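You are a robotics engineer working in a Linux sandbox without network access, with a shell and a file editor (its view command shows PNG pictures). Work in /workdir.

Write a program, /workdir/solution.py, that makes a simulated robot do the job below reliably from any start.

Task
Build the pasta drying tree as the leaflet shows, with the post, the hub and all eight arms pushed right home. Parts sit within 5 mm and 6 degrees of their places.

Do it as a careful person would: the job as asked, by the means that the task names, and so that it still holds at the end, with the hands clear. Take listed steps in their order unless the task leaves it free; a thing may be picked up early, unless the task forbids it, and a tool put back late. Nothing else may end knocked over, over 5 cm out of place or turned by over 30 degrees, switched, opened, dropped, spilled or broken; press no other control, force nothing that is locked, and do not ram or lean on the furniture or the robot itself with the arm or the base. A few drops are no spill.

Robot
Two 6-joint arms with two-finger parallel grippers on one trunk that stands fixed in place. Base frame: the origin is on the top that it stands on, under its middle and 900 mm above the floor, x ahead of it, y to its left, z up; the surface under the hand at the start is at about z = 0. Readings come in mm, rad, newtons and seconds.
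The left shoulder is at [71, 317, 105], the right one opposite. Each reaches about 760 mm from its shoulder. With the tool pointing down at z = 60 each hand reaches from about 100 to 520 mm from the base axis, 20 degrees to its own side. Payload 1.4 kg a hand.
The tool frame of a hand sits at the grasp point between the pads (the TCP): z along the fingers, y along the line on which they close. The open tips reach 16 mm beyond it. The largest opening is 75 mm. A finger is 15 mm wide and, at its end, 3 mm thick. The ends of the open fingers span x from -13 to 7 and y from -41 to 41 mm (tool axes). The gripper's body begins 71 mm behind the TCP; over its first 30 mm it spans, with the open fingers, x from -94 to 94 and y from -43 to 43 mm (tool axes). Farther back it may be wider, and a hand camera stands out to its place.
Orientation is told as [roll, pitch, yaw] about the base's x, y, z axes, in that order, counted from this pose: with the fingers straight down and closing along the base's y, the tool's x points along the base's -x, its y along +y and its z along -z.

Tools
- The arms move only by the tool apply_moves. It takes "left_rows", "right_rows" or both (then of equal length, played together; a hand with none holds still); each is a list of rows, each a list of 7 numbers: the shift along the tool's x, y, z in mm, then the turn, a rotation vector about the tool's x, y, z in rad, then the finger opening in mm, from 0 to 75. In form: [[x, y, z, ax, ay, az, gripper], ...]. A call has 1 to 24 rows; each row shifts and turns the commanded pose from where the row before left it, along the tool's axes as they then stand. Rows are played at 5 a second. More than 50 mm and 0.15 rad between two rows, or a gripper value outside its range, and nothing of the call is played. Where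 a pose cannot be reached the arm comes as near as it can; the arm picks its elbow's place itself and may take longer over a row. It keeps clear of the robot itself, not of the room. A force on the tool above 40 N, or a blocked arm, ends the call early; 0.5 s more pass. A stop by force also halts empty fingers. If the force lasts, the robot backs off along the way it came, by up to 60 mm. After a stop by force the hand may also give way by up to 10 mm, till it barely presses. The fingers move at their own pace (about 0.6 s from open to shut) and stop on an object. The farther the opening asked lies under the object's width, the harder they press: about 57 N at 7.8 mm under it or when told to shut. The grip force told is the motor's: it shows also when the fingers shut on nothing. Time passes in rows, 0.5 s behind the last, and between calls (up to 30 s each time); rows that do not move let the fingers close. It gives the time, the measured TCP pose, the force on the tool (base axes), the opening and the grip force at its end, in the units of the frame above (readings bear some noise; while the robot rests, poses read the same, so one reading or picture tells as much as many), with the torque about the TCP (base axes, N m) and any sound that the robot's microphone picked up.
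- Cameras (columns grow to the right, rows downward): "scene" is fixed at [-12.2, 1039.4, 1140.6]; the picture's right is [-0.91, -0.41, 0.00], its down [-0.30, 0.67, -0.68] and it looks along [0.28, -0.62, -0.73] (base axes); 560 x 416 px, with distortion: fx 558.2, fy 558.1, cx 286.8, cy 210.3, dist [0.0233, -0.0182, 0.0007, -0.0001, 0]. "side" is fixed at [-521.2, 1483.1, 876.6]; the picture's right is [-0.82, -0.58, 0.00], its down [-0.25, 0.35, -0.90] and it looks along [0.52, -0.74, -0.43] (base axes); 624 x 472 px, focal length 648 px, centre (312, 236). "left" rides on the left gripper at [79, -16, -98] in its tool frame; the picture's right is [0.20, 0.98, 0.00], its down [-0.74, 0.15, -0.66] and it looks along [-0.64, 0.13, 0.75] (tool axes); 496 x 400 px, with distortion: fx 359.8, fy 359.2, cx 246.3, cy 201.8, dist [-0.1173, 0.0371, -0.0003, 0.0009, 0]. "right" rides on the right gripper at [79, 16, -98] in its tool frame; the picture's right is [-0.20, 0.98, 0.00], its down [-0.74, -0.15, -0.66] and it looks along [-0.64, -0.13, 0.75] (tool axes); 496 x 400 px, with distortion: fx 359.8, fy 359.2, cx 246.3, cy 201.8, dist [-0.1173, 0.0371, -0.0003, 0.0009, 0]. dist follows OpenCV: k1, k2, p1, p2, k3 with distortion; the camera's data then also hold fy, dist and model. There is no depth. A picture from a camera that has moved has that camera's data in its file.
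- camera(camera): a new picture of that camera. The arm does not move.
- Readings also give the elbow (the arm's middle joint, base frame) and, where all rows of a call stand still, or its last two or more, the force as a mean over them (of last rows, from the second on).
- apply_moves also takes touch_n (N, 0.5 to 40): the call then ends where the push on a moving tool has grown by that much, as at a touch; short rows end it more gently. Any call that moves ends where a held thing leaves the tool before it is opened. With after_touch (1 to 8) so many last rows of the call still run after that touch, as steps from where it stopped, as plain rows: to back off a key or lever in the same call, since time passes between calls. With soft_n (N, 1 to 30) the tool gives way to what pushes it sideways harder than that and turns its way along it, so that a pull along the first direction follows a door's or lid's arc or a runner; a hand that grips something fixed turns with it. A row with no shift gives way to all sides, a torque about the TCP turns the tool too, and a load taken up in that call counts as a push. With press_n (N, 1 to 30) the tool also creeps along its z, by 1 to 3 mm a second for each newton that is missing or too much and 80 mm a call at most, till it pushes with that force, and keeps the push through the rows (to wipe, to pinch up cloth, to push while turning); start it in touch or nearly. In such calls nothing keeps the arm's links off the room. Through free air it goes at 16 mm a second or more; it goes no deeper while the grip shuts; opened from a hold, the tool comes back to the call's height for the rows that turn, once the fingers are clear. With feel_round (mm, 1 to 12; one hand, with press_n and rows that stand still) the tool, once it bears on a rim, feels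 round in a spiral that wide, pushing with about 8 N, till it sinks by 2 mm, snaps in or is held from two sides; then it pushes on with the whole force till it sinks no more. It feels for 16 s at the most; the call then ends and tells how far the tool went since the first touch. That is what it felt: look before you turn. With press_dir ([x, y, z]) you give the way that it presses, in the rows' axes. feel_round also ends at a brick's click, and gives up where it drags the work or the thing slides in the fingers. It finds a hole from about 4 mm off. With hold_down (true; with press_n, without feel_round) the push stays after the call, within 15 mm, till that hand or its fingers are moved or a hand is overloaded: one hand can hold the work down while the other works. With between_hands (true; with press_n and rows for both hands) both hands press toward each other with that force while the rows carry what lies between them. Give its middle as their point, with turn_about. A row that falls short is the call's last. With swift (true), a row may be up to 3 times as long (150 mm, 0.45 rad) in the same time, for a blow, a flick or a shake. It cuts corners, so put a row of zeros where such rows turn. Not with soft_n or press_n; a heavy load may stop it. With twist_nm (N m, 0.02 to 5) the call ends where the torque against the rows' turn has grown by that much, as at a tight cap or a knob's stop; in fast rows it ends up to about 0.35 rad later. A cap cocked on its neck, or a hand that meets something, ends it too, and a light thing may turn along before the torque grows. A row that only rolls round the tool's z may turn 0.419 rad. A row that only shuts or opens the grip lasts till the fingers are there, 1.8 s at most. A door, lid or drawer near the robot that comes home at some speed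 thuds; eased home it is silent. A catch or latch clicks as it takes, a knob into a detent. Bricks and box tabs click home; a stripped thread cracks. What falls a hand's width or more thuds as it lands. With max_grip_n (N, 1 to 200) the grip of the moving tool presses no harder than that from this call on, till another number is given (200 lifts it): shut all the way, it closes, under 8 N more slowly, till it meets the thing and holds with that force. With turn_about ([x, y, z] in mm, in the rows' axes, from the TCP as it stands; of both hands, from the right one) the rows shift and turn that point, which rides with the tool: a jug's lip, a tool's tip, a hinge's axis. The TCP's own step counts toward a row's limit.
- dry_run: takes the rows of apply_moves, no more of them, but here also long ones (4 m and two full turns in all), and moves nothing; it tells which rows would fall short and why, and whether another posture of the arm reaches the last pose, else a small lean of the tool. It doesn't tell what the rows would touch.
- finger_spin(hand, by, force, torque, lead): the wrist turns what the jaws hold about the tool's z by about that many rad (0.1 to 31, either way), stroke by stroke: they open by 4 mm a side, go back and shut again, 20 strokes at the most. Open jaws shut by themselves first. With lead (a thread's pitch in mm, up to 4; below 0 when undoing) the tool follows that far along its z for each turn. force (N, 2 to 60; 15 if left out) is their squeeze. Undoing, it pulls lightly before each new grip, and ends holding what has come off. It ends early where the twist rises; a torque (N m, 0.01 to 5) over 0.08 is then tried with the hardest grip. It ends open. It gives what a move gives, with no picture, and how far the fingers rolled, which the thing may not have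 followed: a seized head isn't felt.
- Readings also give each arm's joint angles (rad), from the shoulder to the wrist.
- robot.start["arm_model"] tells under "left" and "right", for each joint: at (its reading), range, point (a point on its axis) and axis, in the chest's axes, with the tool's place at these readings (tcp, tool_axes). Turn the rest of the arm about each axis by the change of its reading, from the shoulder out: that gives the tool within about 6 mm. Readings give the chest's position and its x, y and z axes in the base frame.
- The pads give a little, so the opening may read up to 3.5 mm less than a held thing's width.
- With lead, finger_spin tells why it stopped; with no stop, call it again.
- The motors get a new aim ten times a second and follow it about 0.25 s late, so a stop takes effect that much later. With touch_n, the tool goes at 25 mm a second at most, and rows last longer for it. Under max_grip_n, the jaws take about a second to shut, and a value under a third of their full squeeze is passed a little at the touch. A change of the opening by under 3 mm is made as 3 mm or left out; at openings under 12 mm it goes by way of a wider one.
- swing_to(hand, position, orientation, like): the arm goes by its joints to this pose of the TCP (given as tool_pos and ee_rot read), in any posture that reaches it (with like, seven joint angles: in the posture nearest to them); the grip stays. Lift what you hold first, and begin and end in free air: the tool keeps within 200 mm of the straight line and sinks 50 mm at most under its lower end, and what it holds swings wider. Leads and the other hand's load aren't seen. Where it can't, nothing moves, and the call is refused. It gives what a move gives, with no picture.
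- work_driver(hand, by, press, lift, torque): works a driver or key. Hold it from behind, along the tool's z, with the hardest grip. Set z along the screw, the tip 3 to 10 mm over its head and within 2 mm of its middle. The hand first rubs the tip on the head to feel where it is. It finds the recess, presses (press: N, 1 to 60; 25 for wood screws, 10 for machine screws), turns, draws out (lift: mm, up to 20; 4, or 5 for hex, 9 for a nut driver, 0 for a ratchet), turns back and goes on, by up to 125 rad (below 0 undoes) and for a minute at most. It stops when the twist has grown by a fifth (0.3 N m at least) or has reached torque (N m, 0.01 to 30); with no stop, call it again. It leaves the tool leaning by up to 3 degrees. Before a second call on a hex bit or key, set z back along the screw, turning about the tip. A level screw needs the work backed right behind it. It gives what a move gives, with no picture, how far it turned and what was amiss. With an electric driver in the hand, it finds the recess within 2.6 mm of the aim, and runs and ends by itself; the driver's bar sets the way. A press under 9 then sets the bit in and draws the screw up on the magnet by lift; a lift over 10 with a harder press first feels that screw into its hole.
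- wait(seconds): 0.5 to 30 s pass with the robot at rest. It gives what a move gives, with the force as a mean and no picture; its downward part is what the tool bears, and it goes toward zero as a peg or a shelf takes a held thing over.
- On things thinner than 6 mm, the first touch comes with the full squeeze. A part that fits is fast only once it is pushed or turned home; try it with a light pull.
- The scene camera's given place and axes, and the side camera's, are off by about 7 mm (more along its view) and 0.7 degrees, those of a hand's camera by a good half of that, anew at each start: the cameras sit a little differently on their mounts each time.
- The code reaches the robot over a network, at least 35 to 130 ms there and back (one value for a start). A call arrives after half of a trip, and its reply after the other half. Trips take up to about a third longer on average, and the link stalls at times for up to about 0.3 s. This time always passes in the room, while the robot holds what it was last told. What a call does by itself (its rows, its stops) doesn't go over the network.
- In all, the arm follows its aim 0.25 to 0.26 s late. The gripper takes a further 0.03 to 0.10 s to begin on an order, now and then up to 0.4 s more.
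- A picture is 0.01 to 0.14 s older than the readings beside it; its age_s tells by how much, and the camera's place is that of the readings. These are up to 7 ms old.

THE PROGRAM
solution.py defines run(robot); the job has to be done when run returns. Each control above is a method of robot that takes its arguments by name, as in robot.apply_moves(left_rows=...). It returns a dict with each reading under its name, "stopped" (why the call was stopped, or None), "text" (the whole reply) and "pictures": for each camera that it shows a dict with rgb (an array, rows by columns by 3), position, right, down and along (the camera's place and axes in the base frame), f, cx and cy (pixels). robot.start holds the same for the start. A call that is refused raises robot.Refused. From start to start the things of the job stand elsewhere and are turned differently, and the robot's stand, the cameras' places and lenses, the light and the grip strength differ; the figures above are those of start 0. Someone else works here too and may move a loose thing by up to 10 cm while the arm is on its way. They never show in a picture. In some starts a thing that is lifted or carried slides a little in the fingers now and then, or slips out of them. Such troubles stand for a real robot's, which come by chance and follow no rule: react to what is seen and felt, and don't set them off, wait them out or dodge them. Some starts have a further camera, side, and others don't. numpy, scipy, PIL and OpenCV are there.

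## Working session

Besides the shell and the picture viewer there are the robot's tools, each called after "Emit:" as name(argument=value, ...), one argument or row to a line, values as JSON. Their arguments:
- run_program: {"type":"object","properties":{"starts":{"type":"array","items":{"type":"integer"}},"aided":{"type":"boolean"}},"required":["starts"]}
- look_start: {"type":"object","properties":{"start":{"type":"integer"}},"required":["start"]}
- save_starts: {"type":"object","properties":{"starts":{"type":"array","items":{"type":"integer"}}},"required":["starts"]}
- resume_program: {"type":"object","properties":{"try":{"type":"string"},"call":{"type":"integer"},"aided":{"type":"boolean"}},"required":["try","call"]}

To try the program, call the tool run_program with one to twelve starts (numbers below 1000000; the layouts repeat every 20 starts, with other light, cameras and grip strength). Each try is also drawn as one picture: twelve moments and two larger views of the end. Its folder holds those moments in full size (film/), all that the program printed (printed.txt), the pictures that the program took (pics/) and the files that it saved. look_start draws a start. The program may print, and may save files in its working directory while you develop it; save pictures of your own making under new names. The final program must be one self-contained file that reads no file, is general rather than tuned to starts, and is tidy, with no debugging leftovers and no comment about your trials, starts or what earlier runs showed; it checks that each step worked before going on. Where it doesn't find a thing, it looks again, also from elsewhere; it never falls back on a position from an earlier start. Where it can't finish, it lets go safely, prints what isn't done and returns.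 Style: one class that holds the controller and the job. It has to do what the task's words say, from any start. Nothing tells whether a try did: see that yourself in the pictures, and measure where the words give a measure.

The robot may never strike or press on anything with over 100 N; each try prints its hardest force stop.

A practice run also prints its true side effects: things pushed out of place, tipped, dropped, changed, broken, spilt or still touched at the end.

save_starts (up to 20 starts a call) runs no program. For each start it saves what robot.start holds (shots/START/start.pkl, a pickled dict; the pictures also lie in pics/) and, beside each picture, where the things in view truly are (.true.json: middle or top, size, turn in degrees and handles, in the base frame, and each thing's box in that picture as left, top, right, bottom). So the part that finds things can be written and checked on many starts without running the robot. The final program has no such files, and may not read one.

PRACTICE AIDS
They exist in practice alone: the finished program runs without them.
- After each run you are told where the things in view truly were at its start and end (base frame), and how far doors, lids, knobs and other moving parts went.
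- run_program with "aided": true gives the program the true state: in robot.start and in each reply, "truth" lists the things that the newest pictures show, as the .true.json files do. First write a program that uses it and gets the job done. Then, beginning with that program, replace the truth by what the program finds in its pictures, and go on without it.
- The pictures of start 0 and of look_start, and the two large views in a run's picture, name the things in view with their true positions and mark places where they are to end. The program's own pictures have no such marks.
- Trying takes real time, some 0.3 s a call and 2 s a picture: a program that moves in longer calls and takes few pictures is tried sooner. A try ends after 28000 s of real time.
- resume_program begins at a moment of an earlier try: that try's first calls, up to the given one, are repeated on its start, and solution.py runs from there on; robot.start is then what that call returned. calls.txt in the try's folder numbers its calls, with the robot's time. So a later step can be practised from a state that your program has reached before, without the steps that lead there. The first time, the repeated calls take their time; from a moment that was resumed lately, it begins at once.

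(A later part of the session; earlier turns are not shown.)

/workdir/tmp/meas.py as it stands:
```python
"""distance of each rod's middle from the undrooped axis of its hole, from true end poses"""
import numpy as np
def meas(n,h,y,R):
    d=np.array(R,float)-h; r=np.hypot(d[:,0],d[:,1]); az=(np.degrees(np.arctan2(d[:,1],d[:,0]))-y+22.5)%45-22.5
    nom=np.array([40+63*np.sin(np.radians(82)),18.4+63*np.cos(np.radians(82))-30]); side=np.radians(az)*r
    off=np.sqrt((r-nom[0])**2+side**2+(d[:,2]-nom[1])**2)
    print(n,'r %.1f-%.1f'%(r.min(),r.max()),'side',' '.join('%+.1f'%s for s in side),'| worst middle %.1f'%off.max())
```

Emit:
run_program(
  starts=[212,213,214,215,216,217,218,219,220,221,222,223],
)

```text
start 212: the program ran to its end; ended at 1966 s after 1152 calls; force stops 0; side effects: none; picture: runs/046_start212/film.png
truly, at the start (base frame, mm): drying tree post middle [310.0, 120.0, 20.0], turned -90.0 degrees; drying tree hub middle [390.0, 415.0, 38.0], turned -90.0 degrees; drying arm middle [370.0, 494.0, 24.0], turned -90.0 degrees; drying arm middle [370.0, 538.0, 24.0], turned -90.0 degrees; drying arm middle [370.0, 582.0, 24.0], turned -90.0 degrees; drying arm middle [370.0, 626.0, 24.0], turned -90.0 degrees; drying arm middle [370.0, 44.0, 24.0], turned -90.0 degrees; drying arm middle [370.0, 0.0, 24.0], turned -90.0 degrees; drying arm middle [370.0, -44.0, 24.0], turned -90.0 degrees; drying arm middle [370.0, -88.0, 24.0], turned -90.0 degrees; pasta dough piece middle [270.0, -310.0, 8.0], turned 100.0 degrees; salad spinner lid middle [608.0, -170.0, 143.0], turned to -0.0 degrees (shut 0.0, open 100.0); bean cup middle [239.0, 849.0, 35.0], turned 120.0 degrees; spinner basket middle [610.0, -170.0, 57.0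], turned to 0.0 degrees (shut 0.0, open 360.0); salad spinner middle [619.0, -170.0, 70.0], turned -90.0 degrees; salad spinner crank middle [657.0, -170.0, 184.0], turned to 0.0 degrees (shut 0.0, open 360.0)
truly, at the end (base frame, mm): drying tree post middle [368.0, 192.0, 144.0], turned 173.0 degrees; drying tree hub middle [368.0, 192.0, 284.0], turned -97.0 degrees; drying arm middle [303.0, 272.0, 277.0], turned -148.0 degrees; drying arm middle [266.0, 205.0, 277.0], turned -96.0 degrees; drying arm middle [287.0, 129.0, 277.0], turned -49.0 degrees; drying arm middle [448.0, 257.0, 278.0], turned -54.0 degrees; drying arm middle [381.0, 294.0, 277.0], turned -10.0 degrees; drying arm middle [356.0, 90.0, 277.0], turned -4.0 degrees; drying arm middle [471.0, 182.0, 277.0], turned -71.0 degrees; drying arm middle [431.0, 110.0, 277.0], turned 41.0 degrees; pasta dough piece middle [270.0, -310.0, 8.0], turned 100.0 degrees; green pastry board middle [315.0, 270.0, 12.0], turned -90.0 degrees; bean cup middle [239.0, 849.0, 35.0], turned 120.0 degrees; drying tree foot middle [368.0, 192.0, 21.0], turned -97.0 degrees
truly, parts that move: salad spinner lid turns from 0 (shut) to 100 (open) degrees: -0 at the start, -0 to -0 on the way, -0 at the end; spinner basket turns from 0 (shut) to 360 (open) degrees: 0 at the start, 0 to 0 on the way, 0 at the end; salad spinner crank turns from 0 (shut) to 360 (open) degrees: 0 at the start, 0 to 0 on the way, 0 at the end

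start 213: the program ran to its end; ended at 1856 s after 1126 calls; force stops 0; side effects: none; picture: runs/046_start213/film.png
truly, at the start (base frame, mm): drying tree post middle [360.0, 70.0, 20.0], turned -90.0 degrees; drying tree hub middle [463.0, 324.0, 38.0], turned 91.0 degrees; drying arm middle [420.0, 444.0, 24.0], turned -90.0 degrees; drying arm middle [420.0, 488.0, 24.0], turned -90.0 degrees; drying arm middle [420.0, 532.0, 24.0], turned -90.0 degrees; drying arm middle [420.0, 576.0, 24.0], turned -90.0 degrees; drying arm middle [420.0, -6.0, 24.0], turned -90.0 degrees; drying arm middle [420.0, -50.0, 24.0], turned -90.0 degrees; drying arm middle [420.0, -94.0, 24.0], turned -90.0 degrees; drying arm middle [420.0, -138.0, 24.0], turned -90.0 degrees; pasta dough piece middle [320.0, -360.0, 8.0], turned 100.0 degrees; salad spinner lid middle [658.0, -220.0, 143.0], turned to -0.0 degrees (shut 0.0, open 100.0); spinner basket middle [660.0, -220.0, 57.0], turned to 0.0 degrees (shut 0.0, open 360.0); salad spinner middle [669.0, -220.0, 70.0], turned -90.0 degrees; bean cup middle [289.0, 799.0, 35.0], turned 120.0 degrees; salad spinner crank middle [707.0, -220.0, 184.0], turned to 0.0 degrees (shut 0.0, open 360.0)
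truly, at the end (base frame, mm): drying tree post middle [368.0, 195.0, 144.0], turned 172.0 degrees; drying tree hub middle [368.0, 195.0, 284.0], turned 82.0 degrees; drying arm middle [383.0, 297.0, 277.0], turned -12.0 degrees; drying arm middle [266.0, 209.0, 277.0], turned -97.0 degrees; drying arm middle [304.0, 276.0, 277.0], turned -149.0 degrees; drying arm middle [450.0, 258.0, 277.0], turned -55.0 degrees; drying arm middle [353.0, 93.0, 277.0], turned -5.0 degrees; drying arm middle [470.0, 179.0, 277.0], turned -123.0 degrees; drying arm middle [285.0, 133.0, 277.0], turned -61.0 degrees; drying arm middle [429.0, 112.0, 277.0], turned 39.0 degrees; pasta dough piece middle [320.0, -360.0, 8.0], turned 100.0 degrees; bean cup middle [289.0, 799.0, 35.0], turned 120.0 degrees; green pastry board middle [365.0, 220.0, 12.0], turned -90.0 degrees
truly, parts that move: salad spinner lid turns from 0 (shut) to 100 (open) degrees: -0 at the start, -0 to -0 on the way, -0 at the end; spinner basket turns from 0 (shut) to 360 (open) degrees: 0 at the start, 0 to 0 on the way, 0 at the end; salad spinner crank turns from 0 (shut) to 360 (open) degrees: 0 at the start, 0 to 0 on the way, 0 at the end; mill hopper turns from 0 (shut) to 90 (open) degrees: 0 at the start, 0 to 0 on the way, 0 at the end

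start 214: the program ran to its end; ended at 1730 s after 989 calls; force stops 0; side effects: none; picture: runs/046_start214/film.png
truly, at the start (base frame, mm): drying tree post middle [360.0, 120.0, 20.0], turned -90.0 degrees; drying tree hub middle [468.0, 430.0, 38.0], turned -171.0 degrees; drying arm middle [420.0, 494.0, 24.0], turned -90.0 degrees; drying arm middle [420.0, 538.0, 24.0], turned -90.0 degrees; drying arm middle [420.0, 582.0, 24.0], turned -90.0 degrees; drying arm middle [420.0, 626.0, 24.0], turned -90.0 degrees; drying arm middle [420.0, 44.0, 24.0], turned -90.0 degrees; drying arm middle [420.0, 0.0, 24.0], turned -90.0 degrees; drying arm middle [420.0, -44.0, 24.0], turned -90.0 degrees; drying arm middle [420.0, -88.0, 24.0], turned -90.0 degrees; pasta dough piece middle [320.0, -310.0, 8.0], turned 100.0 degrees; salad spinner lid middle [658.0, -170.0, 143.0], turned to -0.0 degrees (shut 0.0, open 100.0); spinner basket middle [660.0, -170.0, 57.0], turned to 0.0 degrees (shut 0.0, open 360.0); salad spinner middle [669.0, -170.0, 70.0], turned -90.0 degrees; salad spinner crank middle [707.0, -170.0, 184.0], turned to 0.0 degrees (shut 0.0, open 360.0); drying tree foot middle [325.0, 270.0, 21.0], turned -90.0 degrees
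truly, at the end (base frame, mm): drying tree post middle [371.0, 203.0, 144.0], turned 172.0 degrees; drying tree hub middle [371.0, 204.0, 284.0], turned 172.0 degrees; drying arm middle [454.0, 265.0, 277.0], turned -57.0 degrees; drying arm middle [310.0, 287.0, 277.0], turned -151.0 degrees; drying arm middle [387.0, 306.0, 277.0], turned 15.0 degrees; drying arm middle [287.0, 143.0, 277.0], turned -51.0 degrees; drying arm middle [269.0, 220.0, 277.0], turned -96.0 degrees; drying arm middle [355.0, 102.0, 277.0], turned -6.0 degrees; drying arm middle [473.0, 187.0, 277.0], turned -124.0 degrees; drying arm middle [432.0, 120.0, 277.0], turned 39.0 degrees; pasta dough piece middle [320.0, -310.0, 8.0], turned 100.0 degrees; bean cup middle [289.0, 849.0, 35.0], turned 120.0 degrees; green pastry board middle [365.0, 270.0, 12.0], turned -90.0 degrees
truly, parts that move: salad spinner lid turns from 0 (shut) to 100 (open) degrees: -0 at the start, -0 to -0 on the way, -0 at the end; spinner basket turns from 0 (shut) to 360 (open) degrees: 0 at the start, 0 to 0 on the way, 0 at the end; salad spinner crank turns from 0 (shut) to 360 (open) degrees: 0 at the start, 0 to 0 on the way, 0 at the end; mill hopper turns from 0 (shut) to 90 (open) degrees: 0 at the start, 0 to 0 on the way, 0 at the end

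start 215: the program ran to its end; ended at 1616 s after 936 calls; force stops 0; side effects: none; picture: runs/046_start215/film.png
truly, at the start (base frame, mm): drying tree post middle [360.0, 70.0, 20.0], turned -90.0 degrees; drying tree hub middle [440.0, 365.0, 38.0], turned -90.0 degrees; drying arm middle [420.0, 444.0, 24.0], turned -90.0 degrees; drying arm middle [420.0, 488.0, 24.0], turned -90.0 degrees; drying arm middle [420.0, 532.0, 24.0], turned -90.0 degrees; drying arm middle [420.0, 576.0, 24.0], turned -90.0 degrees; drying arm middle [420.0, -6.0, 24.0], turned -90.0 degrees; drying arm middle [420.0, -50.0, 24.0], turned -90.0 degrees; drying arm middle [420.0, -94.0, 24.0], turned -90.0 degrees; drying arm middle [420.0, -138.0, 24.0], turned -90.0 degrees; pasta dough piece middle [320.0, -360.0, 8.0], turned 100.0 degrees; salad spinner lid middle [658.0, -220.0, 143.0], turned to -0.0 degrees (shut 0.0, open 100.0); spinner basket middle [660.0, -220.0, 57.0], turned to 0.0 degrees (shut 0.0, open 360.0); salad spinner middle [669.0, -220.0, 70.0], turned -90.0 degrees; bean cup middle [289.0, 799.0, 35.0], turned 120.0 degrees; salad spinner crank middle [707.0, -220.0, 184.0], turned to 0.0 degrees (shut 0.0, open 360.0)
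truly, at the end (base frame, mm): drying tree post middle [366.0, 184.0, 144.0], turned 172.0 degrees; drying tree hub middle [365.0, 184.0, 284.0], turned -98.0 degrees; drying arm middle [447.0, 247.0, 277.0], turned -56.0 degrees; drying arm middle [381.0, 286.0, 277.0], turned 15.0 degrees; drying arm middle [304.0, 267.0, 277.0], turned -151.0 degrees; drying arm middle [263.0, 198.0, 277.0], turned -95.0 degrees; drying arm middle [350.0, 82.0, 277.0], turned -5.0 degrees; drying arm middle [467.0, 168.0, 277.0], turned -123.0 degrees; drying arm middle [427.0, 101.0, 277.0], turned 40.0 degrees; drying arm middle [283.0, 121.0, 277.0], turned -60.0 degrees; pasta dough piece middle [320.0, -360.0, 8.0], turned 100.0 degrees; bean cup middle [289.0, 799.0, 35.0], turned 120.0 degrees; green pastry board middle [365.0, 220.0, 12.0], turned -90.0 degrees
truly, parts that move: salad spinner lid turns from 0 (shut) to 100 (open) degrees: -0 at the start, -0 to -0 on the way, -0 at the end; spinner basket turns from 0 (shut) to 360 (open) degrees: 0 at the start, 0 to 0 on the way, 0 at the end; salad spinner crank turns from 0 (shut) to 360 (open) degrees: 0 at the start, 0 to 0 on the way, 0 at the end; west bench drawer slides from 0 (shut) to 330 (open) mm: 0 at the start, 0 to 0 on the way, 0 at the end; middle bench drawer slides from 0 (shut) to 330 (open) mm: 0 at the start, 0 to 0 on the way, 0 at the end
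Setback: the hub has been moved.

start 216: the program ran to its end; ended at 1790 s after 996 calls; force stops 0; side effects: none; picture: runs/046_start216/film.png
truly, at the start (base frame, mm): drying tree post middle [360.0, 120.0, 20.0], turned -90.0 degrees; drying tree hub middle [464.0, 416.0, 38.0], turned 160.0 degrees; drying arm middle [420.0, 494.0, 24.0], turned -90.0 degrees; drying arm middle [420.0, 538.0, 24.0], turned -90.0 degrees; drying arm middle [420.0, 582.0, 24.0], turned -90.0 degrees; drying arm middle [420.0, 626.0, 24.0], turned -90.0 degrees; drying arm middle [420.0, 44.0, 24.0], turned -90.0 degrees; drying arm middle [420.0, 0.0, 24.0], turned -90.0 degrees; drying arm middle [420.0, -44.0, 24.0], turned -90.0 degrees; drying arm middle [420.0, -88.0, 24.0], turned -90.0 degrees; pasta dough piece middle [320.0, -310.0, 8.0], turned 100.0 degrees; bean cup middle [289.0, 849.0, 35.0], turned 120.0 degrees; salad spinner lid middle [658.0, -170.0, 143.0], turned to -0.0 degrees (shut 0.0, open 100.0); spinner basket middle [660.0, -170.0, 57.0], turned to 0.0 degrees (shut 0.0, open 360.0); salad spinner middle [669.0, -170.0, 70.0], turned -90.0 degrees; salad spinner crank middle [707.0, -170.0, 184.0], turned to 0.0 degrees (shut 0.0, open 360.0)
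truly, at the end (base frame, mm): drying tree post middle [386.0, 182.0, 144.0], turned 171.0 degrees; drying tree hub middle [386.0, 182.0, 284.0], turned 80.0 degrees; drying arm middle [470.0, 243.0, 277.0], turned -57.0 degrees; drying arm middle [302.0, 123.0, 277.0], turned -52.0 degrees; drying arm middle [326.0, 266.0, 278.0], turned -152.0 degrees; drying arm middle [403.0, 284.0, 277.0], turned 15.0 degrees; drying arm middle [285.0, 199.0, 277.0], turned -96.0 degrees; drying arm middle [369.0, 81.0, 277.0], turned -6.0 degrees; drying arm middle [488.0, 164.0, 277.0], turned -77.0 degrees; drying arm middle [446.0, 98.0, 277.0], turned 39.0 degrees; pasta dough piece middle [320.0, -310.0, 8.0], turned 100.0 degrees; green pastry board middle [365.0, 270.0, 12.0], turned -90.0 degrees; bean cup middle [289.0, 849.0, 35.0], turned 120.0 degrees; drying tree foot middle [386.0, 182.0, 21.0], turned -99.0 degrees
truly, parts that move: salad spinner lid turns from 0 (shut) to 100 (open) degrees: -0 at the start, -0 to -0 on the way, -0 at the end; spinner basket turns from 0 (shut) to 360 (open) degrees: 0 at the start, 0 to 0 on the way, 0 at the end; salad spinner crank turns from 0 (shut) to 360 (open) degrees: 0 at the start, 0 to 0 on the way, 0 at the end

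start 217: the program ran to its end; ended at 1798 s after 1101 calls; force stops 0; side effects: none; picture: runs/046_start217/film.png
truly, at the start (base frame, mm): drying tree post middle [360.0, 70.0, 20.0], turned -90.0 degrees; drying tree hub middle [489.0, 337.0, 38.0], turned 93.0 degrees; drying arm middle [420.0, 444.0, 24.0], turned -90.0 degrees; drying arm middle [420.0, 488.0, 24.0], turned -90.0 degrees; drying arm middle [420.0, 532.0, 24.0], turned -90.0 degrees; drying arm middle [420.0, 576.0, 24.0], turned -90.0 degrees; drying arm middle [420.0, -6.0, 24.0], turned -90.0 degrees; drying arm middle [420.0, -50.0, 24.0], turned -90.0 degrees; drying arm middle [420.0, -94.0, 24.0], turned -90.0 degrees; drying arm middle [420.0, -138.0, 24.0], turned -90.0 degrees; pasta dough piece middle [320.0, -360.0, 8.0], turned 100.0 degrees; bean cup middle [289.0, 799.0, 35.0], turned 120.0 degrees; salad spinner lid middle [658.0, -220.0, 143.0], turned to -0.0 degrees (shut 0.0, open 100.0); spinner basket middle [660.0, -220.0, 57.0], turned to 0.0 degrees (shut 0.0, open 360.0); salad spinner middle [669.0, -220.0, 70.0], turned -90.0 degrees; salad spinner crank middle [707.0, -220.0, 184.0], turned to 0.0 degrees (shut 0.0, open 360.0)
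truly, at the end (base frame, mm): drying tree post middle [382.0, 182.0, 144.0], turned -10.0 degrees; drying tree hub middle [382.0, 182.0, 284.0], turned 80.0 degrees; drying arm middle [466.0, 242.0, 277.0], turned -55.0 degrees; drying arm middle [322.0, 265.0, 277.0], turned -151.0 degrees; drying arm middle [280.0, 199.0, 277.0], turned -92.0 degrees; drying arm middle [398.0, 283.0, 277.0], turned 15.0 degrees; drying arm middle [365.0, 80.0, 277.0], turned -6.0 degrees; drying arm middle [484.0, 164.0, 277.0], turned 104.0 degrees; drying arm middle [298.0, 121.0, 277.0], turned -62.0 degrees; drying arm middle [442.0, 98.0, 277.0], turned 39.0 degrees; pasta dough piece middle [320.0, -360.0, 8.0], turned 100.0 degrees; bean cup middle [289.0, 799.0, 35.0], turned 120.0 degrees; green pastry board middle [365.0, 220.0, 12.0], turned -90.0 degrees
truly, parts that move: salad spinner lid turns from 0 (shut) to 100 (open) degrees: -0 at the start, -0 to -0 on the way, -0 at the end; spinner basket turns from 0 (shut) to 360 (open) degrees: 0 at the start, 0 to 0 on the way, 0 at the end; salad spinner crank turns from 0 (shut) to 360 (open) degrees: 0 at the start, 0 to 0 on the way, -0 at the end

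start 218: the program ran to its end; ended at 1711 s after 1037 calls; force stops 0; side effects: none; picture: runs/046_start218/film.png
truly, at the start (base frame, mm): drying tree post middle [360.0, 120.0, 20.0], turned -90.0 degrees; drying tree hub middle [482.0, 429.0, 38.0], turned -12.0 degrees; drying arm middle [420.0, 494.0, 24.0], turned -90.0 degrees; drying arm middle [420.0, 538.0, 24.0], turned -90.0 degrees; drying arm middle [420.0, 582.0, 24.0], turned -90.0 degrees; drying arm middle [420.0, 626.0, 24.0], turned -90.0 degrees; drying arm middle [420.0, 44.0, 24.0], turned -90.0 degrees; drying arm middle [420.0, 0.0, 24.0], turned -90.0 degrees; drying arm middle [420.0, -44.0, 24.0], turned -90.0 degrees; drying arm middle [420.0, -88.0, 24.0], turned -90.0 degrees; pasta dough piece middle [320.0, -310.0, 8.0], turned 100.0 degrees; salad spinner lid middle [658.0, -170.0, 143.0], turned to -0.0 degrees (shut 0.0, open 100.0); spinner basket middle [660.0, -170.0, 57.0], turned to 0.0 degrees (shut 0.0, open 360.0); salad spinner middle [669.0, -170.0, 70.0], turned -90.0 degrees; salad spinner crank middle [707.0, -170.0, 184.0], turned to 0.0 degrees (shut 0.0, open 360.0); drying tree foot middle [325.0, 270.0, 21.0], turned -90.0 degrees
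truly, at the end (base frame, mm): drying tree post middle [376.0, 206.0, 144.0], turned -99.0 degrees; drying tree hub middle [376.0, 206.0, 284.0], turned -8.0 degrees; drying arm middle [458.0, 268.0, 277.0], turned -56.0 degrees; drying arm middle [315.0, 289.0, 277.0], turned -151.0 degrees; drying arm middle [392.0, 308.0, 277.0], turned 15.0 degrees; drying arm middle [436.0, 122.0, 277.0], turned -137.0 degrees; drying arm middle [274.0, 221.0, 277.0], turned -95.0 degrees; drying arm middle [361.0, 104.0, 277.0], turned -5.0 degrees; drying arm middle [478.0, 191.0, 277.0], turned 106.0 degrees; drying arm middle [293.0, 144.0, 277.0], turned -61.0 degrees; pasta dough piece middle [320.0, -310.0, 8.0], turned 100.0 degrees; bean cup middle [289.0, 849.0, 35.0], turned 120.0 degrees; green pastry board middle [365.0, 270.0, 12.0], turned -90.0 degrees
truly, parts that move: salad spinner lid turns from 0 (shut) to 100 (open) degrees: -0 at the start, -0 to -0 on the way, -0 at the end; spinner basket turns from 0 (shut) to 360 (open) degrees: 0 at the start, 0 to 0 on the way, 0 at the end; salad spinner crank turns from 0 (shut) to 360 (open) degrees: 0 at the start, 0 to 0 on the way, 0 at the end

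start 219: the program ran to its end; ended at 1560 s after 1002 calls; force stops 0; side effects: none; picture: runs/046_start219/film.png
truly, at the start (base frame, mm): drying tree post middle [360.0, 70.0, 20.0], turned -90.0 degrees; drying tree hub middle [416.0, 371.0, 38.0], turned -34.0 degrees; drying arm middle [420.0, 444.0, 24.0], turned -90.0 degrees; drying arm middle [420.0, 488.0, 24.0], turned -90.0 degrees; drying arm middle [420.0, 532.0, 24.0], turned -90.0 degrees; drying arm middle [420.0, 576.0, 24.0], turned -90.0 degrees; drying arm middle [420.0, -6.0, 24.0], turned -90.0 degrees; drying arm middle [420.0, -50.0, 24.0], turned -90.0 degrees; drying arm middle [420.0, -94.0, 24.0], turned -90.0 degrees; drying arm middle [420.0, -138.0, 24.0], turned -90.0 degrees; pasta dough piece middle [320.0, -360.0, 8.0], turned 100.0 degrees; bean cup middle [289.0, 799.0, 35.0], turned 120.0 degrees; salad spinner lid middle [658.0, -220.0, 143.0], turned to -0.0 degrees (shut 0.0, open 100.0); spinner basket middle [660.0, -220.0, 57.0], turned to 0.0 degrees (shut 0.0, open 360.0); salad spinner middle [669.0, -220.0, 70.0], turned -90.0 degrees; salad spinner crank middle [707.0, -220.0, 184.0], turned to 0.0 degrees (shut 0.0, open 360.0)
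truly, at the end (base frame, mm): drying tree post middle [383.0, 179.0, 144.0], turned -10.0 degrees; drying tree hub middle [383.0, 179.0, 284.0], turned -100.0 degrees; drying arm middle [467.0, 239.0, 277.0], turned -58.0 degrees; drying arm middle [323.0, 263.0, 277.0], turned -152.0 degrees; drying arm middle [282.0, 198.0, 277.0], turned -98.0 degrees; drying arm middle [401.0, 281.0, 277.0], turned 13.0 degrees; drying arm middle [365.0, 78.0, 277.0], turned -6.0 degrees; drying arm middle [484.0, 160.0, 277.0], turned -124.0 degrees; drying arm middle [299.0, 119.0, 277.0], turned -62.0 degrees; drying arm middle [443.0, 95.0, 277.0], turned 39.0 degrees; pasta dough piece middle [320.0, -360.0, 8.0], turned 100.0 degrees; bean cup middle [289.0, 799.0, 35.0], turned 120.0 degrees; green pastry board middle [365.0, 220.0, 12.0], turned -90.0 degrees
truly, parts that move: salad spinner lid turns from 0 (shut) to 100 (open) degrees: -0 at the start, -0 to -0 on the way, -0 at the end; spinner basket turns from 0 (shut) to 360 (open) degrees: 0 at the start, 0 to 0 on the way, 0 at the end; salad spinner crank turns from 0 (shut) to 360 (open) degrees: 0 at the start, 0 to 0 on the way, 0 at the end

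start 220: the program ran to its end; ended at 1882 s after 1094 calls; force stops 0; side effects: none; picture: runs/046_start220/film.png
truly, at the start (base frame, mm): drying tree post middle [360.0, 70.0, 20.0], turned -90.0 degrees; drying tree hub middle [440.0, 365.0, 38.0], turned -90.0 degrees; drying arm middle [420.0, 444.0, 24.0], turned -90.0 degrees; drying arm middle [420.0, 488.0, 24.0], turned -90.0 degrees; drying arm middle [420.0, 532.0, 24.0], turned -90.0 degrees; drying arm middle [420.0, 576.0, 24.0], turned -90.0 degrees; drying arm middle [420.0, -6.0, 24.0], turned -90.0 degrees; drying arm middle [420.0, -50.0, 24.0], turned -90.0 degrees; drying arm middle [420.0, -94.0, 24.0], turned -90.0 degrees; drying arm middle [420.0, -138.0, 24.0], turned -90.0 degrees; pasta dough piece middle [320.0, -360.0, 8.0], turned 100.0 degrees; salad spinner lid middle [658.0, -220.0, 143.0], turned to -0.0 degrees (shut 0.0, open 100.0); spinner basket middle [660.0, -220.0, 57.0], turned to 0.0 degrees (shut 0.0, open 360.0); salad spinner middle [669.0, -220.0, 70.0], turned -90.0 degrees; bean cup middle [289.0, 799.0, 35.0], turned 120.0 degrees; salad spinner crank middle [707.0, -220.0, 184.0], turned to 0.0 degrees (shut 0.0, open 360.0)
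truly, at the end (base frame, mm): drying tree post middle [375.0, 187.0, 144.0], turned 172.0 degrees; drying tree hub middle [375.0, 187.0, 284.0], turned -98.0 degrees; drying arm middle [457.0, 250.0, 277.0], turned -56.0 degrees; drying arm middle [273.0, 202.0, 277.0], turned -91.0 degrees; drying arm middle [313.0, 270.0, 278.0], turned -150.0 degrees; drying arm middle [390.0, 289.0, 277.0], turned 16.0 degrees; drying arm middle [362.0, 85.0, 277.0], turned -4.0 degrees; drying arm middle [477.0, 174.0, 277.0], turned 106.0 degrees; drying arm middle [438.0, 105.0, 277.0], turned 41.0 degrees; drying arm middle [293.0, 124.0, 277.0], turned -60.0 degrees; pasta dough piece middle [320.0, -360.0, 8.0], turned 100.0 degrees; bean cup middle [289.0, 799.0, 35.0], turned 120.0 degrees
truly, parts that move: salad spinner lid turns from 0 (shut) to 100 (open) degrees: -0 at the start, -0 to -0 on the way, -0 at the end; spinner basket turns from 0 (shut) to 360 (open) degrees: 0 at the start, 0 to 0 on the way, 0 at the end; salad spinner crank turns from 0 (shut) to 360 (open) degrees: 0 at the start, 0 to 0 on the way, 0 at the end

start 221: the program ran to its end; ended at 1674 s after 979 calls; force stops 0; side effects: none; picture: runs/046_start221/film.png
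truly, at the start (base frame, mm): drying tree post middle [360.0, 20.0, 20.0], turned -90.0 degrees; drying tree hub middle [485.0, 276.0, 38.0], turned 10.0 degrees; drying arm middle [420.0, 394.0, 24.0], turned -90.0 degrees; drying arm middle [420.0, 438.0, 24.0], turned -90.0 degrees; drying arm middle [420.0, 482.0, 24.0], turned -90.0 degrees; drying arm middle [420.0, 526.0, 24.0], turned -90.0 degrees; drying arm middle [420.0, -56.0, 24.0], turned -90.0 degrees; drying arm middle [420.0, -100.0, 24.0], turned -90.0 degrees; drying arm middle [420.0, -144.0, 24.0], turned -90.0 degrees; drying arm middle [420.0, -188.0, 24.0], turned -90.0 degrees; green pastry board middle [365.0, 170.0, 12.0], turned -90.0 degrees; drying tree foot middle [325.0, 170.0, 21.0], turned -90.0 degrees; pasta dough piece middle [320.0, -410.0, 8.0], turned 100.0 degrees; drying tree leaflet middle [640.0, 250.0, 133.0], turned -90.0 degrees; salad spinner lid middle [658.0, -270.0, 143.0], turned to -0.0 degrees (shut 0.0, open 100.0); spinner basket middle [660.0, -270.0, 57.0], turned to 0.0 degrees (shut 0.0, open 360.0)
truly, at the end (base frame, mm): drying tree post middle [362.0, 175.0, 144.0], turned 2.0 degrees; drying tree hub middle [362.0, 175.0, 284.0], turned 1.0 degrees; drying arm middle [360.0, 278.0, 277.0], turned 25.0 degrees; drying arm middle [259.0, 173.0, 277.0], turned -85.0 degrees; drying arm middle [287.0, 246.0, 277.0], turned -141.0 degrees; drying arm middle [433.0, 251.0, 278.0], turned -46.0 degrees; drying arm middle [437.0, 104.0, 277.0], turned -126.0 degrees; drying arm middle [292.0, 100.0, 277.0], turned -50.0 degrees; drying arm middle [465.0, 178.0, 277.0], turned 115.0 degrees; drying arm middle [365.0, 72.0, 277.0], turned 9.0 degrees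; pasta dough piece middle [320.0, -410.0, 8.0], turned 100.0 degrees; bean cup middle [289.0, 749.0, 35.0], turned 120.0 degrees
truly, parts that move: salad spinner lid turns from 0 (shut) to 100 (open) degrees: -0 at the start, -0 to -0 on the way, -0 at the end; spinner basket turns from 0 (shut) to 360 (open) degrees: 0 at the start, 0 to 0 on the way, 0 at the end; salad spinner crank turns from 0 (shut) to 360 (open) degrees: 0 at the start, 0 to 0 on the way, 0 at the end; middle bench drawer slides from 0 (shut) to 330 (open) mm: 0 at the start, 0 to 0 on the way, 0 at the end

start 222: the program ran to its end; ended at 1774 s after 1061 calls; force stops 0; side effects: none; picture: runs/046_start222/film.png
truly, at the start (base frame, mm): drying tree post middle [360.0, 70.0, 20.0], turned -90.0 degrees; drying tree hub middle [440.0, 365.0, 38.0], turned -90.0 degrees; drying arm middle [420.0, 444.0, 24.0], turned -90.0 degrees; drying arm middle [420.0, 488.0, 24.0], turned -90.0 degrees; drying arm middle [420.0, 532.0, 24.0], turned -90.0 degrees; drying arm middle [420.0, 576.0, 24.0], turned -90.0 degrees; drying arm middle [420.0, -6.0, 24.0], turned -90.0 degrees; drying arm middle [420.0, -50.0, 24.0], turned -90.0 degrees; drying arm middle [420.0, -94.0, 24.0], turned -90.0 degrees; drying arm middle [420.0, -138.0, 24.0], turned -90.0 degrees; pasta dough piece middle [320.0, -360.0, 8.0], turned 100.0 degrees; salad spinner lid middle [658.0, -220.0, 143.0], turned to -0.0 degrees (shut 0.0, open 100.0); spinner basket middle [660.0, -220.0, 57.0], turned to 0.0 degrees (shut 0.0, open 360.0); salad spinner middle [669.0, -220.0, 70.0], turned -90.0 degrees; bean cup middle [289.0, 799.0, 35.0], turned 120.0 degrees; salad spinner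 crank middle [707.0, -220.0, 184.0], turned to 0.0 degrees (shut 0.0, open 360.0)
truly, at the end (base frame, mm): drying tree post middle [366.0, 199.0, 144.0], turned 82.0 degrees; drying tree hub middle [366.0, 199.0, 284.0], turned -98.0 degrees; drying arm middle [264.0, 212.0, 277.0], turned -96.0 degrees; drying arm middle [303.0, 280.0, 277.0], turned -150.0 degrees; drying arm middle [380.0, 301.0, 277.0], turned 16.0 degrees; drying arm middle [448.0, 262.0, 278.0], turned -55.0 degrees; drying arm middle [351.0, 97.0, 277.0], turned -5.0 degrees; drying arm middle [468.0, 184.0, 277.0], turned -122.0 degrees; drying arm middle [284.0, 136.0, 277.0], turned -60.0 degrees; drying arm middle [427.0, 116.0, 277.0], turned 40.0 degrees; pasta dough piece middle [320.0, -360.0, 8.0], turned 100.0 degrees
truly, parts that move: salad spinner lid turns from 0 (shut) to 100 (open) degrees: -0 at the start, -0 to -0 on the way, -0 at the end; spinner basket turns from 0 (shut) to 360 (open) degrees: 0 at the start, 0 to 0 on the way, 0 at the end; salad spinner crank turns from 0 (shut) to 360 (open) degrees: 0 at the start, 0 to 0 on the way, 0 at the end
Setback: the post has been moved.

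start 223: the program ran to its end; ended at 2012 s after 1206 calls; force stops 0; side effects: none; picture: runs/046_start223/film.png
truly, at the start (base frame, mm): drying tree post middle [360.0, 120.0, 20.0], turned -90.0 degrees; drying tree hub middle [387.0, 424.0, 38.0], turned -157.0 degrees; drying arm middle [420.0, 494.0, 24.0], turned -90.0 degrees; drying arm middle [420.0, 538.0, 24.0], turned -90.0 degrees; drying arm middle [420.0, 582.0, 24.0], turned -90.0 degrees; drying arm middle [420.0, 626.0, 24.0], turned -90.0 degrees; drying arm middle [420.0, 44.0, 24.0], turned -90.0 degrees; drying arm middle [420.0, 0.0, 24.0], turned -90.0 degrees; drying arm middle [420.0, -44.0, 24.0], turned -90.0 degrees; drying arm middle [420.0, -88.0, 24.0], turned -90.0 degrees; pasta dough piece middle [320.0, -310.0, 8.0], turned 100.0 degrees; salad spinner lid middle [658.0, -170.0, 143.0], turned to -0.0 degrees (shut 0.0, open 100.0); spinner basket middle [660.0, -170.0, 57.0], turned to 0.0 degrees (shut 0.0, open 360.0); salad spinner middle [669.0, -170.0, 70.0], turned -90.0 degrees; salad spinner crank middle [707.0, -170.0, 184.0], turned to 0.0 degrees (shut 0.0, open 360.0); bean cup middle [289.0, 849.0, 35.0], turned 120.0 degrees
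truly, at the end (base frame, mm): drying tree post middle [377.0, 187.0, 144.0], turned 171.0 degrees; drying tree hub middle [377.0, 187.0, 284.0], turned 171.0 degrees; drying arm middle [460.0, 248.0, 277.0], turned -57.0 degrees; drying arm middle [394.0, 289.0, 277.0], turned 14.0 degrees; drying arm middle [292.0, 128.0, 277.0], turned -52.0 degrees; drying arm middle [316.0, 271.0, 277.0], turned -152.0 degrees; drying arm middle [275.0, 203.0, 277.0], turned -92.0 degrees; drying arm middle [360.0, 86.0, 277.0], turned -6.0 degrees; drying arm middle [479.0, 171.0, 277.0], turned -123.0 degrees; drying arm middle [437.0, 103.0, 277.0], turned 39.0 degrees; pasta dough piece middle [320.0, -310.0, 8.0], turned 100.0 degrees; green pastry board middle [365.0, 270.0, 12.0], turned -90.0 degrees; bean cup middle [289.0, 849.0, 35.0], turned 120.0 degrees
truly, parts that move: salad spinner lid turns from 0 (shut) to 100 (open) degrees: -0 at the start, -0 to -0 on the way, -0 at the end; spinner basket turns from 0 (shut) to 360 (open) degrees: 0 at the start, 0 to 0 on the way, 0 at the end; salad spinner crank turns from 0 (shut) to 360 (open) degrees: 0 at the start, 0 to 0 on the way, 0 at the end; mill hopper turns from 0 (shut) to 90 (open) degrees: 0 at the start, 0 to 0 on the way, 0 at the end; citrus press lever turns from 0 (shut) to 85 (open) degrees: -0 at the start, -0 to -0 on the way, -0 at the end; citrus press ram slides from 0 (shut) to 45 (open) mm: 0 at the start, 0 to 0 on the way, 0 at the end
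Setback: the post does not go in.
```

```bash
cd /workdir; cat > tmp/m046.py <<'E'
from meas import meas
meas(212,[368,192,284],-97,[[303,272,277],[266,205,277],[287,129,277],[448,257,278],[381,294,277],[356,90,277],[471,182,277],[431,110,277]])
meas(213,[368,195,284],82,[[383,297,277],[266,209,277],[304,276,277],[450,258,277],[353,93,277],[470,179,277],[285,133,277],[429,112,277]])
meas(214,[371,204,284],172,[[454,265,277],[310,287,277],[387,306,277],[287,143,277],[269,220,277],[355,102,277],[473,187,277],[432,120,277]])
meas(215,[365,184,284],-98,[[447,247,277],[381,286,277],[304,267,277],[263,198,277],[350,82,277],[467,168,277],[427,101,277],[283,121,277]])
meas(216,[386,182,284],80,[[470,243,277],[302,123,277],[326,266,278],[403,284,277],[285,199,277],[369,81,277],[488,164,277],[446,98,277]])
meas(217,[382,182,284],80,[[466,242,277],[322,265,277],[280,199,277],[398,283,277],[365,80,277],[484,164,277],[298,121,277],[442,98,277]])
meas(218,[376,206,284],-8,[[458,268,277],[315,289,277],[392,308,277],[436,122,277],[274,221,277],[361,104,277],[478,191,277],[293,144,277]])
meas(219,[383,179,284],-100,[[467,239,277],[323,263,277],[282,198,277],[401,281,277],[365,78,277],[484,160,277],[299,119,277],[443,95,277]])
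meas(220,[375,187,284],-98,[[457,250,277],[273,202,277],[313,270,278],[390,289,277],[362,85,277],[477,174,277],[438,105,277],[293,124,277]])
meas(221,[362,175,284],1,[[360,278,277],[259,173,277],[287,246,277],[433,251,278],[437,104,277],[292,100,277],[465,178,277],[365,72,277]])
meas(222,[366,199,284],-98,[[264,212,277],[303,280,277],[380,301,277],[448,262,278],[351,97,277],[468,184,277],[284,136,277],[427,116,277]])
meas(223,[377,187,284],171,[[460,248,277],[394,289,277],[292,128,277],[316,271,277],[275,203,277],[360,86,277],[479,171,277],[437,103,277]])
E
cd tmp; python m046.py; cd ..; for s in runs/046_start*; do echo $s; cat $s/printed.txt; done; ls runs/046_start223
```

```text
212 r 102.6-103.5 side +2.0 -0.5 -0.2 +2.0 -0.5 +0.5 +2.6 -0.8 | worst middle 5.0
213 r 103.0-103.6 side -0.7 +0.3 +2.4 +1.0 -0.7 -1.6 -0.4 -1.2 | worst middle 4.9
214 r 103.0-103.8 side -1.2 -1.2 -1.6 -1.8 -1.6 -1.6 -2.6 -1.8 | worst middle 5.0
215 r 103.0-103.6 side +1.0 -1.6 -1.2 +0.3 -0.7 -1.6 -0.4 +1.0 | worst middle 4.6
216 r 102.4-103.8 side +1.8 +0.1 +1.0 +1.0 +0.8 +0.8 -0.0 +1.0 | worst middle 4.8
217 r 102.3-103.8 side +1.0 +1.5 +1.0 +1.8 +1.0 -0.0 +1.8 +1.0 | worst middle 4.8
218 r 102.8-103.6 side +0.2 -1.2 -1.6 -2.6 -0.7 -0.7 -0.7 -0.4 | worst middle 5.0
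219 r 102.6-103.6 side +1.0 +1.0 -1.2 -0.0 -0.2 -1.2 +1.0 +1.0 | worst middle 4.4
220 r 102.8-103.6 side +1.0 -0.7 -0.4 -0.7 +1.3 +1.3 +1.0 +1.0 | worst middle 4.4
221 r 102.6-104.0 side +0.2 +0.2 +1.0 +1.7 +1.0 +1.7 +1.2 +1.2 | worst middle 4.5
222 r 102.6-103.4 side +1.3 +1.6 +0.3 +1.0 -0.7 -0.7 +1.0 -1.2 | worst middle 4.5
223 r 102.4-103.8 side +0.6 -0.8 -2.2 -0.0 +0.2 -1.0 +0.2 -0.8 | worst middle 4.8
runs/046_start212
runs/046_start213
runs/046_start214
runs/046_start215
Setback: the hub has been moved.
runs/046_start216
runs/046_start217
runs/046_start218
runs/046_start219
runs/046_start220
runs/046_start221
runs/046_start222
Setback: the post has been moved.
runs/046_start223
Setback: the post does not go in.
calls.txt
film
film.png
pics
printed.txt
solution.py
```

View /workdir/runs/046_start223/film.png

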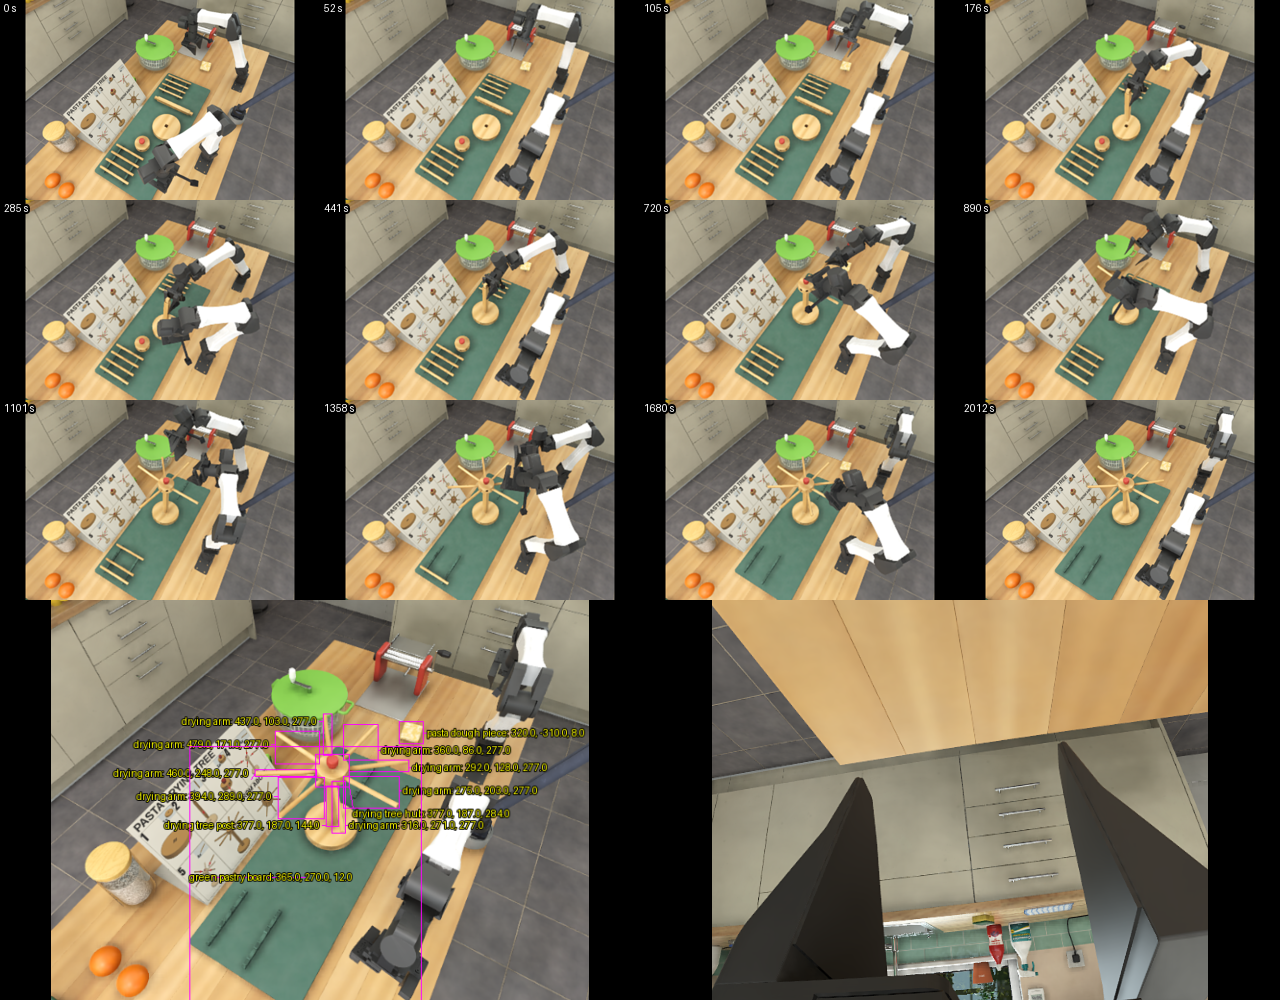

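```bash
cd /workdir; awk 'NR>=70 && NR<=290' runs/046_start223/calls.txt | grep -v dry_run | cut -c1-130 | head -150; ls runs/046_start223/pics | wc -l; ls runs/046_start223/pics | head -130 | grep png | tr '\n' ' '
```

```text
70 115.7 s camera
72 123.4 s apply_moves
74 128.8 s apply_moves
76 131.0 s apply_moves
78 137.1 s apply_moves
80 138.3 s apply_moves
81 138.4 s camera
83 144.9 s apply_moves
85 146.8 s apply_moves
86 148.6 s apply_moves
88 154.9 s apply_moves
90 159.3 s apply_moves
91 159.4 s camera
93 161.8 s apply_moves
94 161.9 s camera
96 164.1 s apply_moves
98 165.3 s apply_moves
99 167.0 s apply_moves
101 168.8 s apply_moves
102 168.9 s camera
104 176.3 s apply_moves
105 176.4 s camera
107 184.4 s apply_moves
108 184.4 s camera
110 189.2 s apply_moves
111 189.2 s camera
113 192.0 s apply_moves
115 193.4 s apply_moves
117 194.5 s apply_moves
118 194.5 s camera
119 198.2 s camera
121 201.7 s apply_moves
123 207.1 s apply_moves
125 211.3 s apply_moves
126 211.3 s camera
128 217.2 s apply_moves
130 221.5 s apply_moves
131 221.5 s camera
133 227.6 s apply_moves
135 233.0 s apply_moves
137 234.0 s apply_moves
139 239.1 s apply_moves
141 240.6 s apply_moves
142 240.6 s camera
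144 248.2 s apply_moves
145 248.2 s camera
147 252.7 s apply_moves
148 252.8 s camera
150 255.7 s apply_moves
152 257.1 s apply_moves
154 258.2 s apply_moves
155 258.2 s camera
156 261.4 s camera
158 266.0 s apply_moves
160 267.0 s apply_moves
162 268.0 s apply_moves
164 269.0 s apply_moves
166 274.5 s apply_moves
168 278.7 s apply_moves
169 278.7 s camera
171 284.6 s apply_moves
173 289.0 s apply_moves
174 289.0 s camera
176 294.9 s apply_moves
178 300.3 s apply_moves
180 301.3 s apply_moves
182 306.2 s apply_moves
184 307.6 s apply_moves
185 307.7 s camera
187 316.4 s apply_moves
188 316.4 s camera
190 322.4 s apply_moves
191 322.4 s camera
193 325.3 s apply_moves
195 326.8 s apply_moves
197 327.8 s apply_moves
198 327.8 s camera
199 331.6 s camera
201 336.2 s apply_moves
203 341.6 s apply_moves
205 345.8 s apply_moves
206 345.9 s camera
208 351.6 s apply_moves
210 355.9 s apply_moves
211 355.9 s camera
213 361.7 s apply_moves
215 367.1 s apply_moves
217 368.1 s apply_moves
218 369.7 s wait
220 373.3 s apply_moves
222 374.8 s apply_moves
223 374.8 s camera
225 383.3 s apply_moves
226 383.4 s camera
228 389.9 s apply_moves
229 389.9 s camera
231 392.7 s apply_moves
233 394.1 s apply_moves
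235 395.1 s apply_moves
236 395.2 s camera
237 398.6 s camera
239 403.2 s apply_moves
241 404.2 s apply_moves
243 405.2 s apply_moves
245 406.2 s apply_moves
247 411.7 s apply_moves
249 415.9 s apply_moves
250 415.9 s camera
252 421.8 s apply_moves
254 424.4 s apply_moves
255 424.5 s camera
257 426.0 s apply_moves
259 431.7 s apply_moves
261 437.1 s apply_moves
263 440.5 s apply_moves
264 442.1 s apply_moves
266 444.1 s apply_moves
267 444.2 s camera
268 446.0 s apply_moves
270 448.9 s apply_moves
271 448.9 s camera
273 456.2 s apply_moves
275 459.6 s apply_moves
276 461.2 s apply_moves
278 465.0 s apply_moves
279 465.1 s camera
281 467.5 s apply_moves
282 467.5 s camera
284 469.6 s apply_moves
286 470.8 s apply_moves
287 472.4 s apply_moves
289 474.2 s apply_moves
290 474.3 s camera
446
000_left.png 000_right.png 000_scene.png 000_side.png 008_left.png 012_left.png 016_left.png 019_left.png 029_right.png 032_right.png 036_right.png 040_right.png 047_left.png 051_left.png 054_left.png 060_left.png 063_left.png 073_right.png 076_right.png 080_right.png 084_right.png 087_right.png 1005_left.png 1008_left.png 101_left.png 1022_left.png 1029_left.png 1032_left.png 1040_left.png 1047_left.png 1050_left.png 1060_left.png 1067_left.png 1070_left.png 1083_left.png 1094_right.png 1097_right.png 1105_right.png 1112_right.png 1115_right.png 1127_right.png 113_right.png 1140_left.png 1143_left.png 1154_left.png 1158_right.png 1162_left.png 1168_right.png 116_right.png 1171_left.png 1176_right.png 1179_left.png 1184_right.png 1188_left.png 1191_right.png 1200_left.png 1203_left.png 1215_left.png 1219_right.png 1223_left.png 1228_right.png 1231_left.png 1236_right.png 1239_left.png 1244_right.png 
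```

```bash
cd /workdir; cat dev/mont.py; cat dev/rep.py | head -60; cat dev/hack.py | tail -60
```

```text
import sys, cv2, numpy as np, glob, os
def mont(files, out, cols=3, sc=1.0, gam=1.0):
    ims=[]
    for f in files:
        im=cv2.imread(f) if isinstance(f,str) else f
        if gam!=1: im=(255*(im/255.)**gam).astype(np.uint8)
        if sc!=1: im=cv2.resize(im,None,fx=sc,fy=sc,interpolation=cv2.INTER_CUBIC if sc>1 else cv2.INTER_AREA)
        im=im.copy()
        if isinstance(f,str): cv2.putText(im,os.path.basename(f)[:-4],(3,14),0,0.5,(255,255,0),1)
        ims.append(im)
    H=max(i.shape[0] for i in ims); W=max(i.shape[1] for i in ims)
    rows=(len(ims)+cols-1)//cols
    M=np.zeros((rows*H,cols*W,3),np.uint8)
    for k,i in enumerate(ims): M[k//cols*H:k//cols*H+i.shape[0],k%cols*W:k%cols*W+i.shape[1]]=i
    cv2.imwrite(out,M)
if __name__=='__main__':
    a=sys.argv[1].split("_"); run=glob.glob(f"/workdir/runs/{int(a[0]):03d}_"+("start"+a[1] if len(a)>1 else "*"))[0]
    cols=int(sys.argv[2]); sc=float(sys.argv[3])
    fs=[]
    for a in sys.argv[4:]:
        fs+=sorted(glob.glob(f'{run}/pics/{int(a):03d}_*.png')) if a.isdigit() else sorted(glob.glob(f'{run}/{a}'))
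    mont(fs,'/workdir/tmp/m.png',cols,sc)
from off import *
def replay(run,n,show=False):
    b=load(run,n-1); s=pic(b,n); b.snap=lambda arm:s; log=[]
    f=b.fit
    def fit(shot,things,**k):
        r=f(shot,things,**k); log.append('%.0f'%shot.surprise+('-'+','.join(b.nm(p) for p in r[1]) if r[1] else '')); return r
    b.fit=fit; b.discover=lambda shot:None; b.forget=lambda part:None
    P=[None if p.T is None else inv(b.eye(s.arm))@b.where(p) for p in b.parts]; ab=[p.absent for p in b.parts]
    t=time.process_time(); seen=TreeBuilder.look(b,s.arm); e=b.eye(s.arm)
    d=' '.join('%s:%.1f'%(b.nm(p),norm((inv(e)@b.where(p)-T)[:3,3])) for p,T in zip(b.parts,P) if p in seen)
    bad=[b.nm(p) for p,T,a in zip(b.parts,P,ab) if T is not None and (p.T is None or p.absent>a)]
    print(run,n,d,'ABSENT %s'%bad if bad else '','| fits',' '.join(log),'%.1fs'%(time.process_time()-t),flush=True)
    if show:
        im=overlay(b,s,1); cv2.putText(im,f'{run}:{n}',(3,14),0,.5,(255,255,0)); return im
def looks(run):
    d='/workdir/runs/%03d_start%s'%(int(run.split('_')[0]),run.split('_')[1])
    return [int(l.split()[1]) for l in open(d+'/out.txt') if l.startswith('look ')]
if __name__=='__main__':
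    ims=[]
    for x in sys.argv[1:]:
        r,ns=x.split(':')
        if ns=='all':
            for n in looks(r): replay(r,n)
        else: ims+=[replay(r,int(n),True) for n in ns.split(',')]
    if ims:
        ims+=[ims[0]*0]*(-len(ims)%4); cv2.imwrite('/workdir/tmp/m.png',np.vstack([np.hstack(ims[k:k+4]) for k in range(0,len(ims),4)]))
import os
os.environ['OMP_NUM_THREADS']=os.environ['OPENBLAS_NUM_THREADS']='1'
import sys; sys.path.insert(0,'/workdir/dev')
from dbg import *
import main
def which(robot):
    for n in range(100,140):
        s=pickle.load(open(f'/workdir/shots/{n}/start.pkl','rb'))
        if np.allclose(s['pictures']['scene']['position'],robot.start['pictures']['scene']['position'],atol=.01): return n
class Detour(Dev):
    def choose(s):
        job=super().choose(); done=s.__dict__.setdefault('done',[])
        if done.count(job.part.kind)<(2 if job.part.kind=='rod' else 1) and not any(job.part is p for p in s.__dict__.setdefault('moved',[])):
            done.append(job.part.kind); s.moved.append(job.part); job.detour=True
        return job
    def free_spots(s,part):
        spots=super().free_spots(part)
        return spots[norm(spots[:,:2,3]-part.origin[:2,3],axis=1)>30] if s.job.detour else spots
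class Astray(Dev):
    def draw_foot(s,job):
        keep=main.WORKPLACE
        if s.places[0].pushes==0: main.WORKPLACE=shift([-40,20,0])@keep@spin(Z,.12)
        try: super().draw_foot(job)
        finally: main.WORKPLACE=keep
    def choose(s):
        if sum(p.home for p in s.places)==4 and not s.__dict__.get('once'):
            s.once=True; return s.choose_again(s.places[0])
        return super().choose()
class Again(Dev):
    def inspect(s,places):
        job=super().inspect(places)
        if not job and len(places)==1 and places[0].pushes==1 and s.places.index(places[0]) in (0,1,2,5,7,8): return s.choose_again(places[0])
        return job
class Late(Dev):
    def inspect(s,places):
        job=super().inspect(places); todo=s.__dict__.setdefault('todo',list(s.late))
        if not job and todo and all(p.home for p in s.places):
            k=todo.pop(0); print('HACK late',k); return s.choose_again(s.places[k])
        return job
class Slide(Dev):
    def pick(s,job):
        k=s.parts.index(job.part); done=s.__dict__.setdefault('done',[]); first=k not in done and not job.again; done.append(k)
        if first and k==1: job.part.T=job.part.T@shift(s.sign*55*Z); print('HACK post',s.sign*55)
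        super().pick(job)
        if first and k>2: d=s.sign*(-1)**k*(4+1.5*k); job.part.T=job.part.T@shift(d*Z); print('HACK rod',d)
        if first and k==2: job.part.T=twist([5*s.sign,0,4,0,.1*s.sign,0])@job.part.T; print('HACK hub')
@guard
def run(robot,box):
    n=which(robot); print('which',n); C=Dev
    if n in (102,105): C=Detour
    if n in (103,107): C=Astray
    if n in (110,111): C=Again
    if n in (113,114): C=Slide; C.sign=(-1)**n
    if n in (119,120,121,122): C=Late; C.late={119:(2,5,6),120:(6,9,1),121:(3,4,7),122:(8,6,2)}[n]
    b=C(robot); box.append(b); b.build()
```

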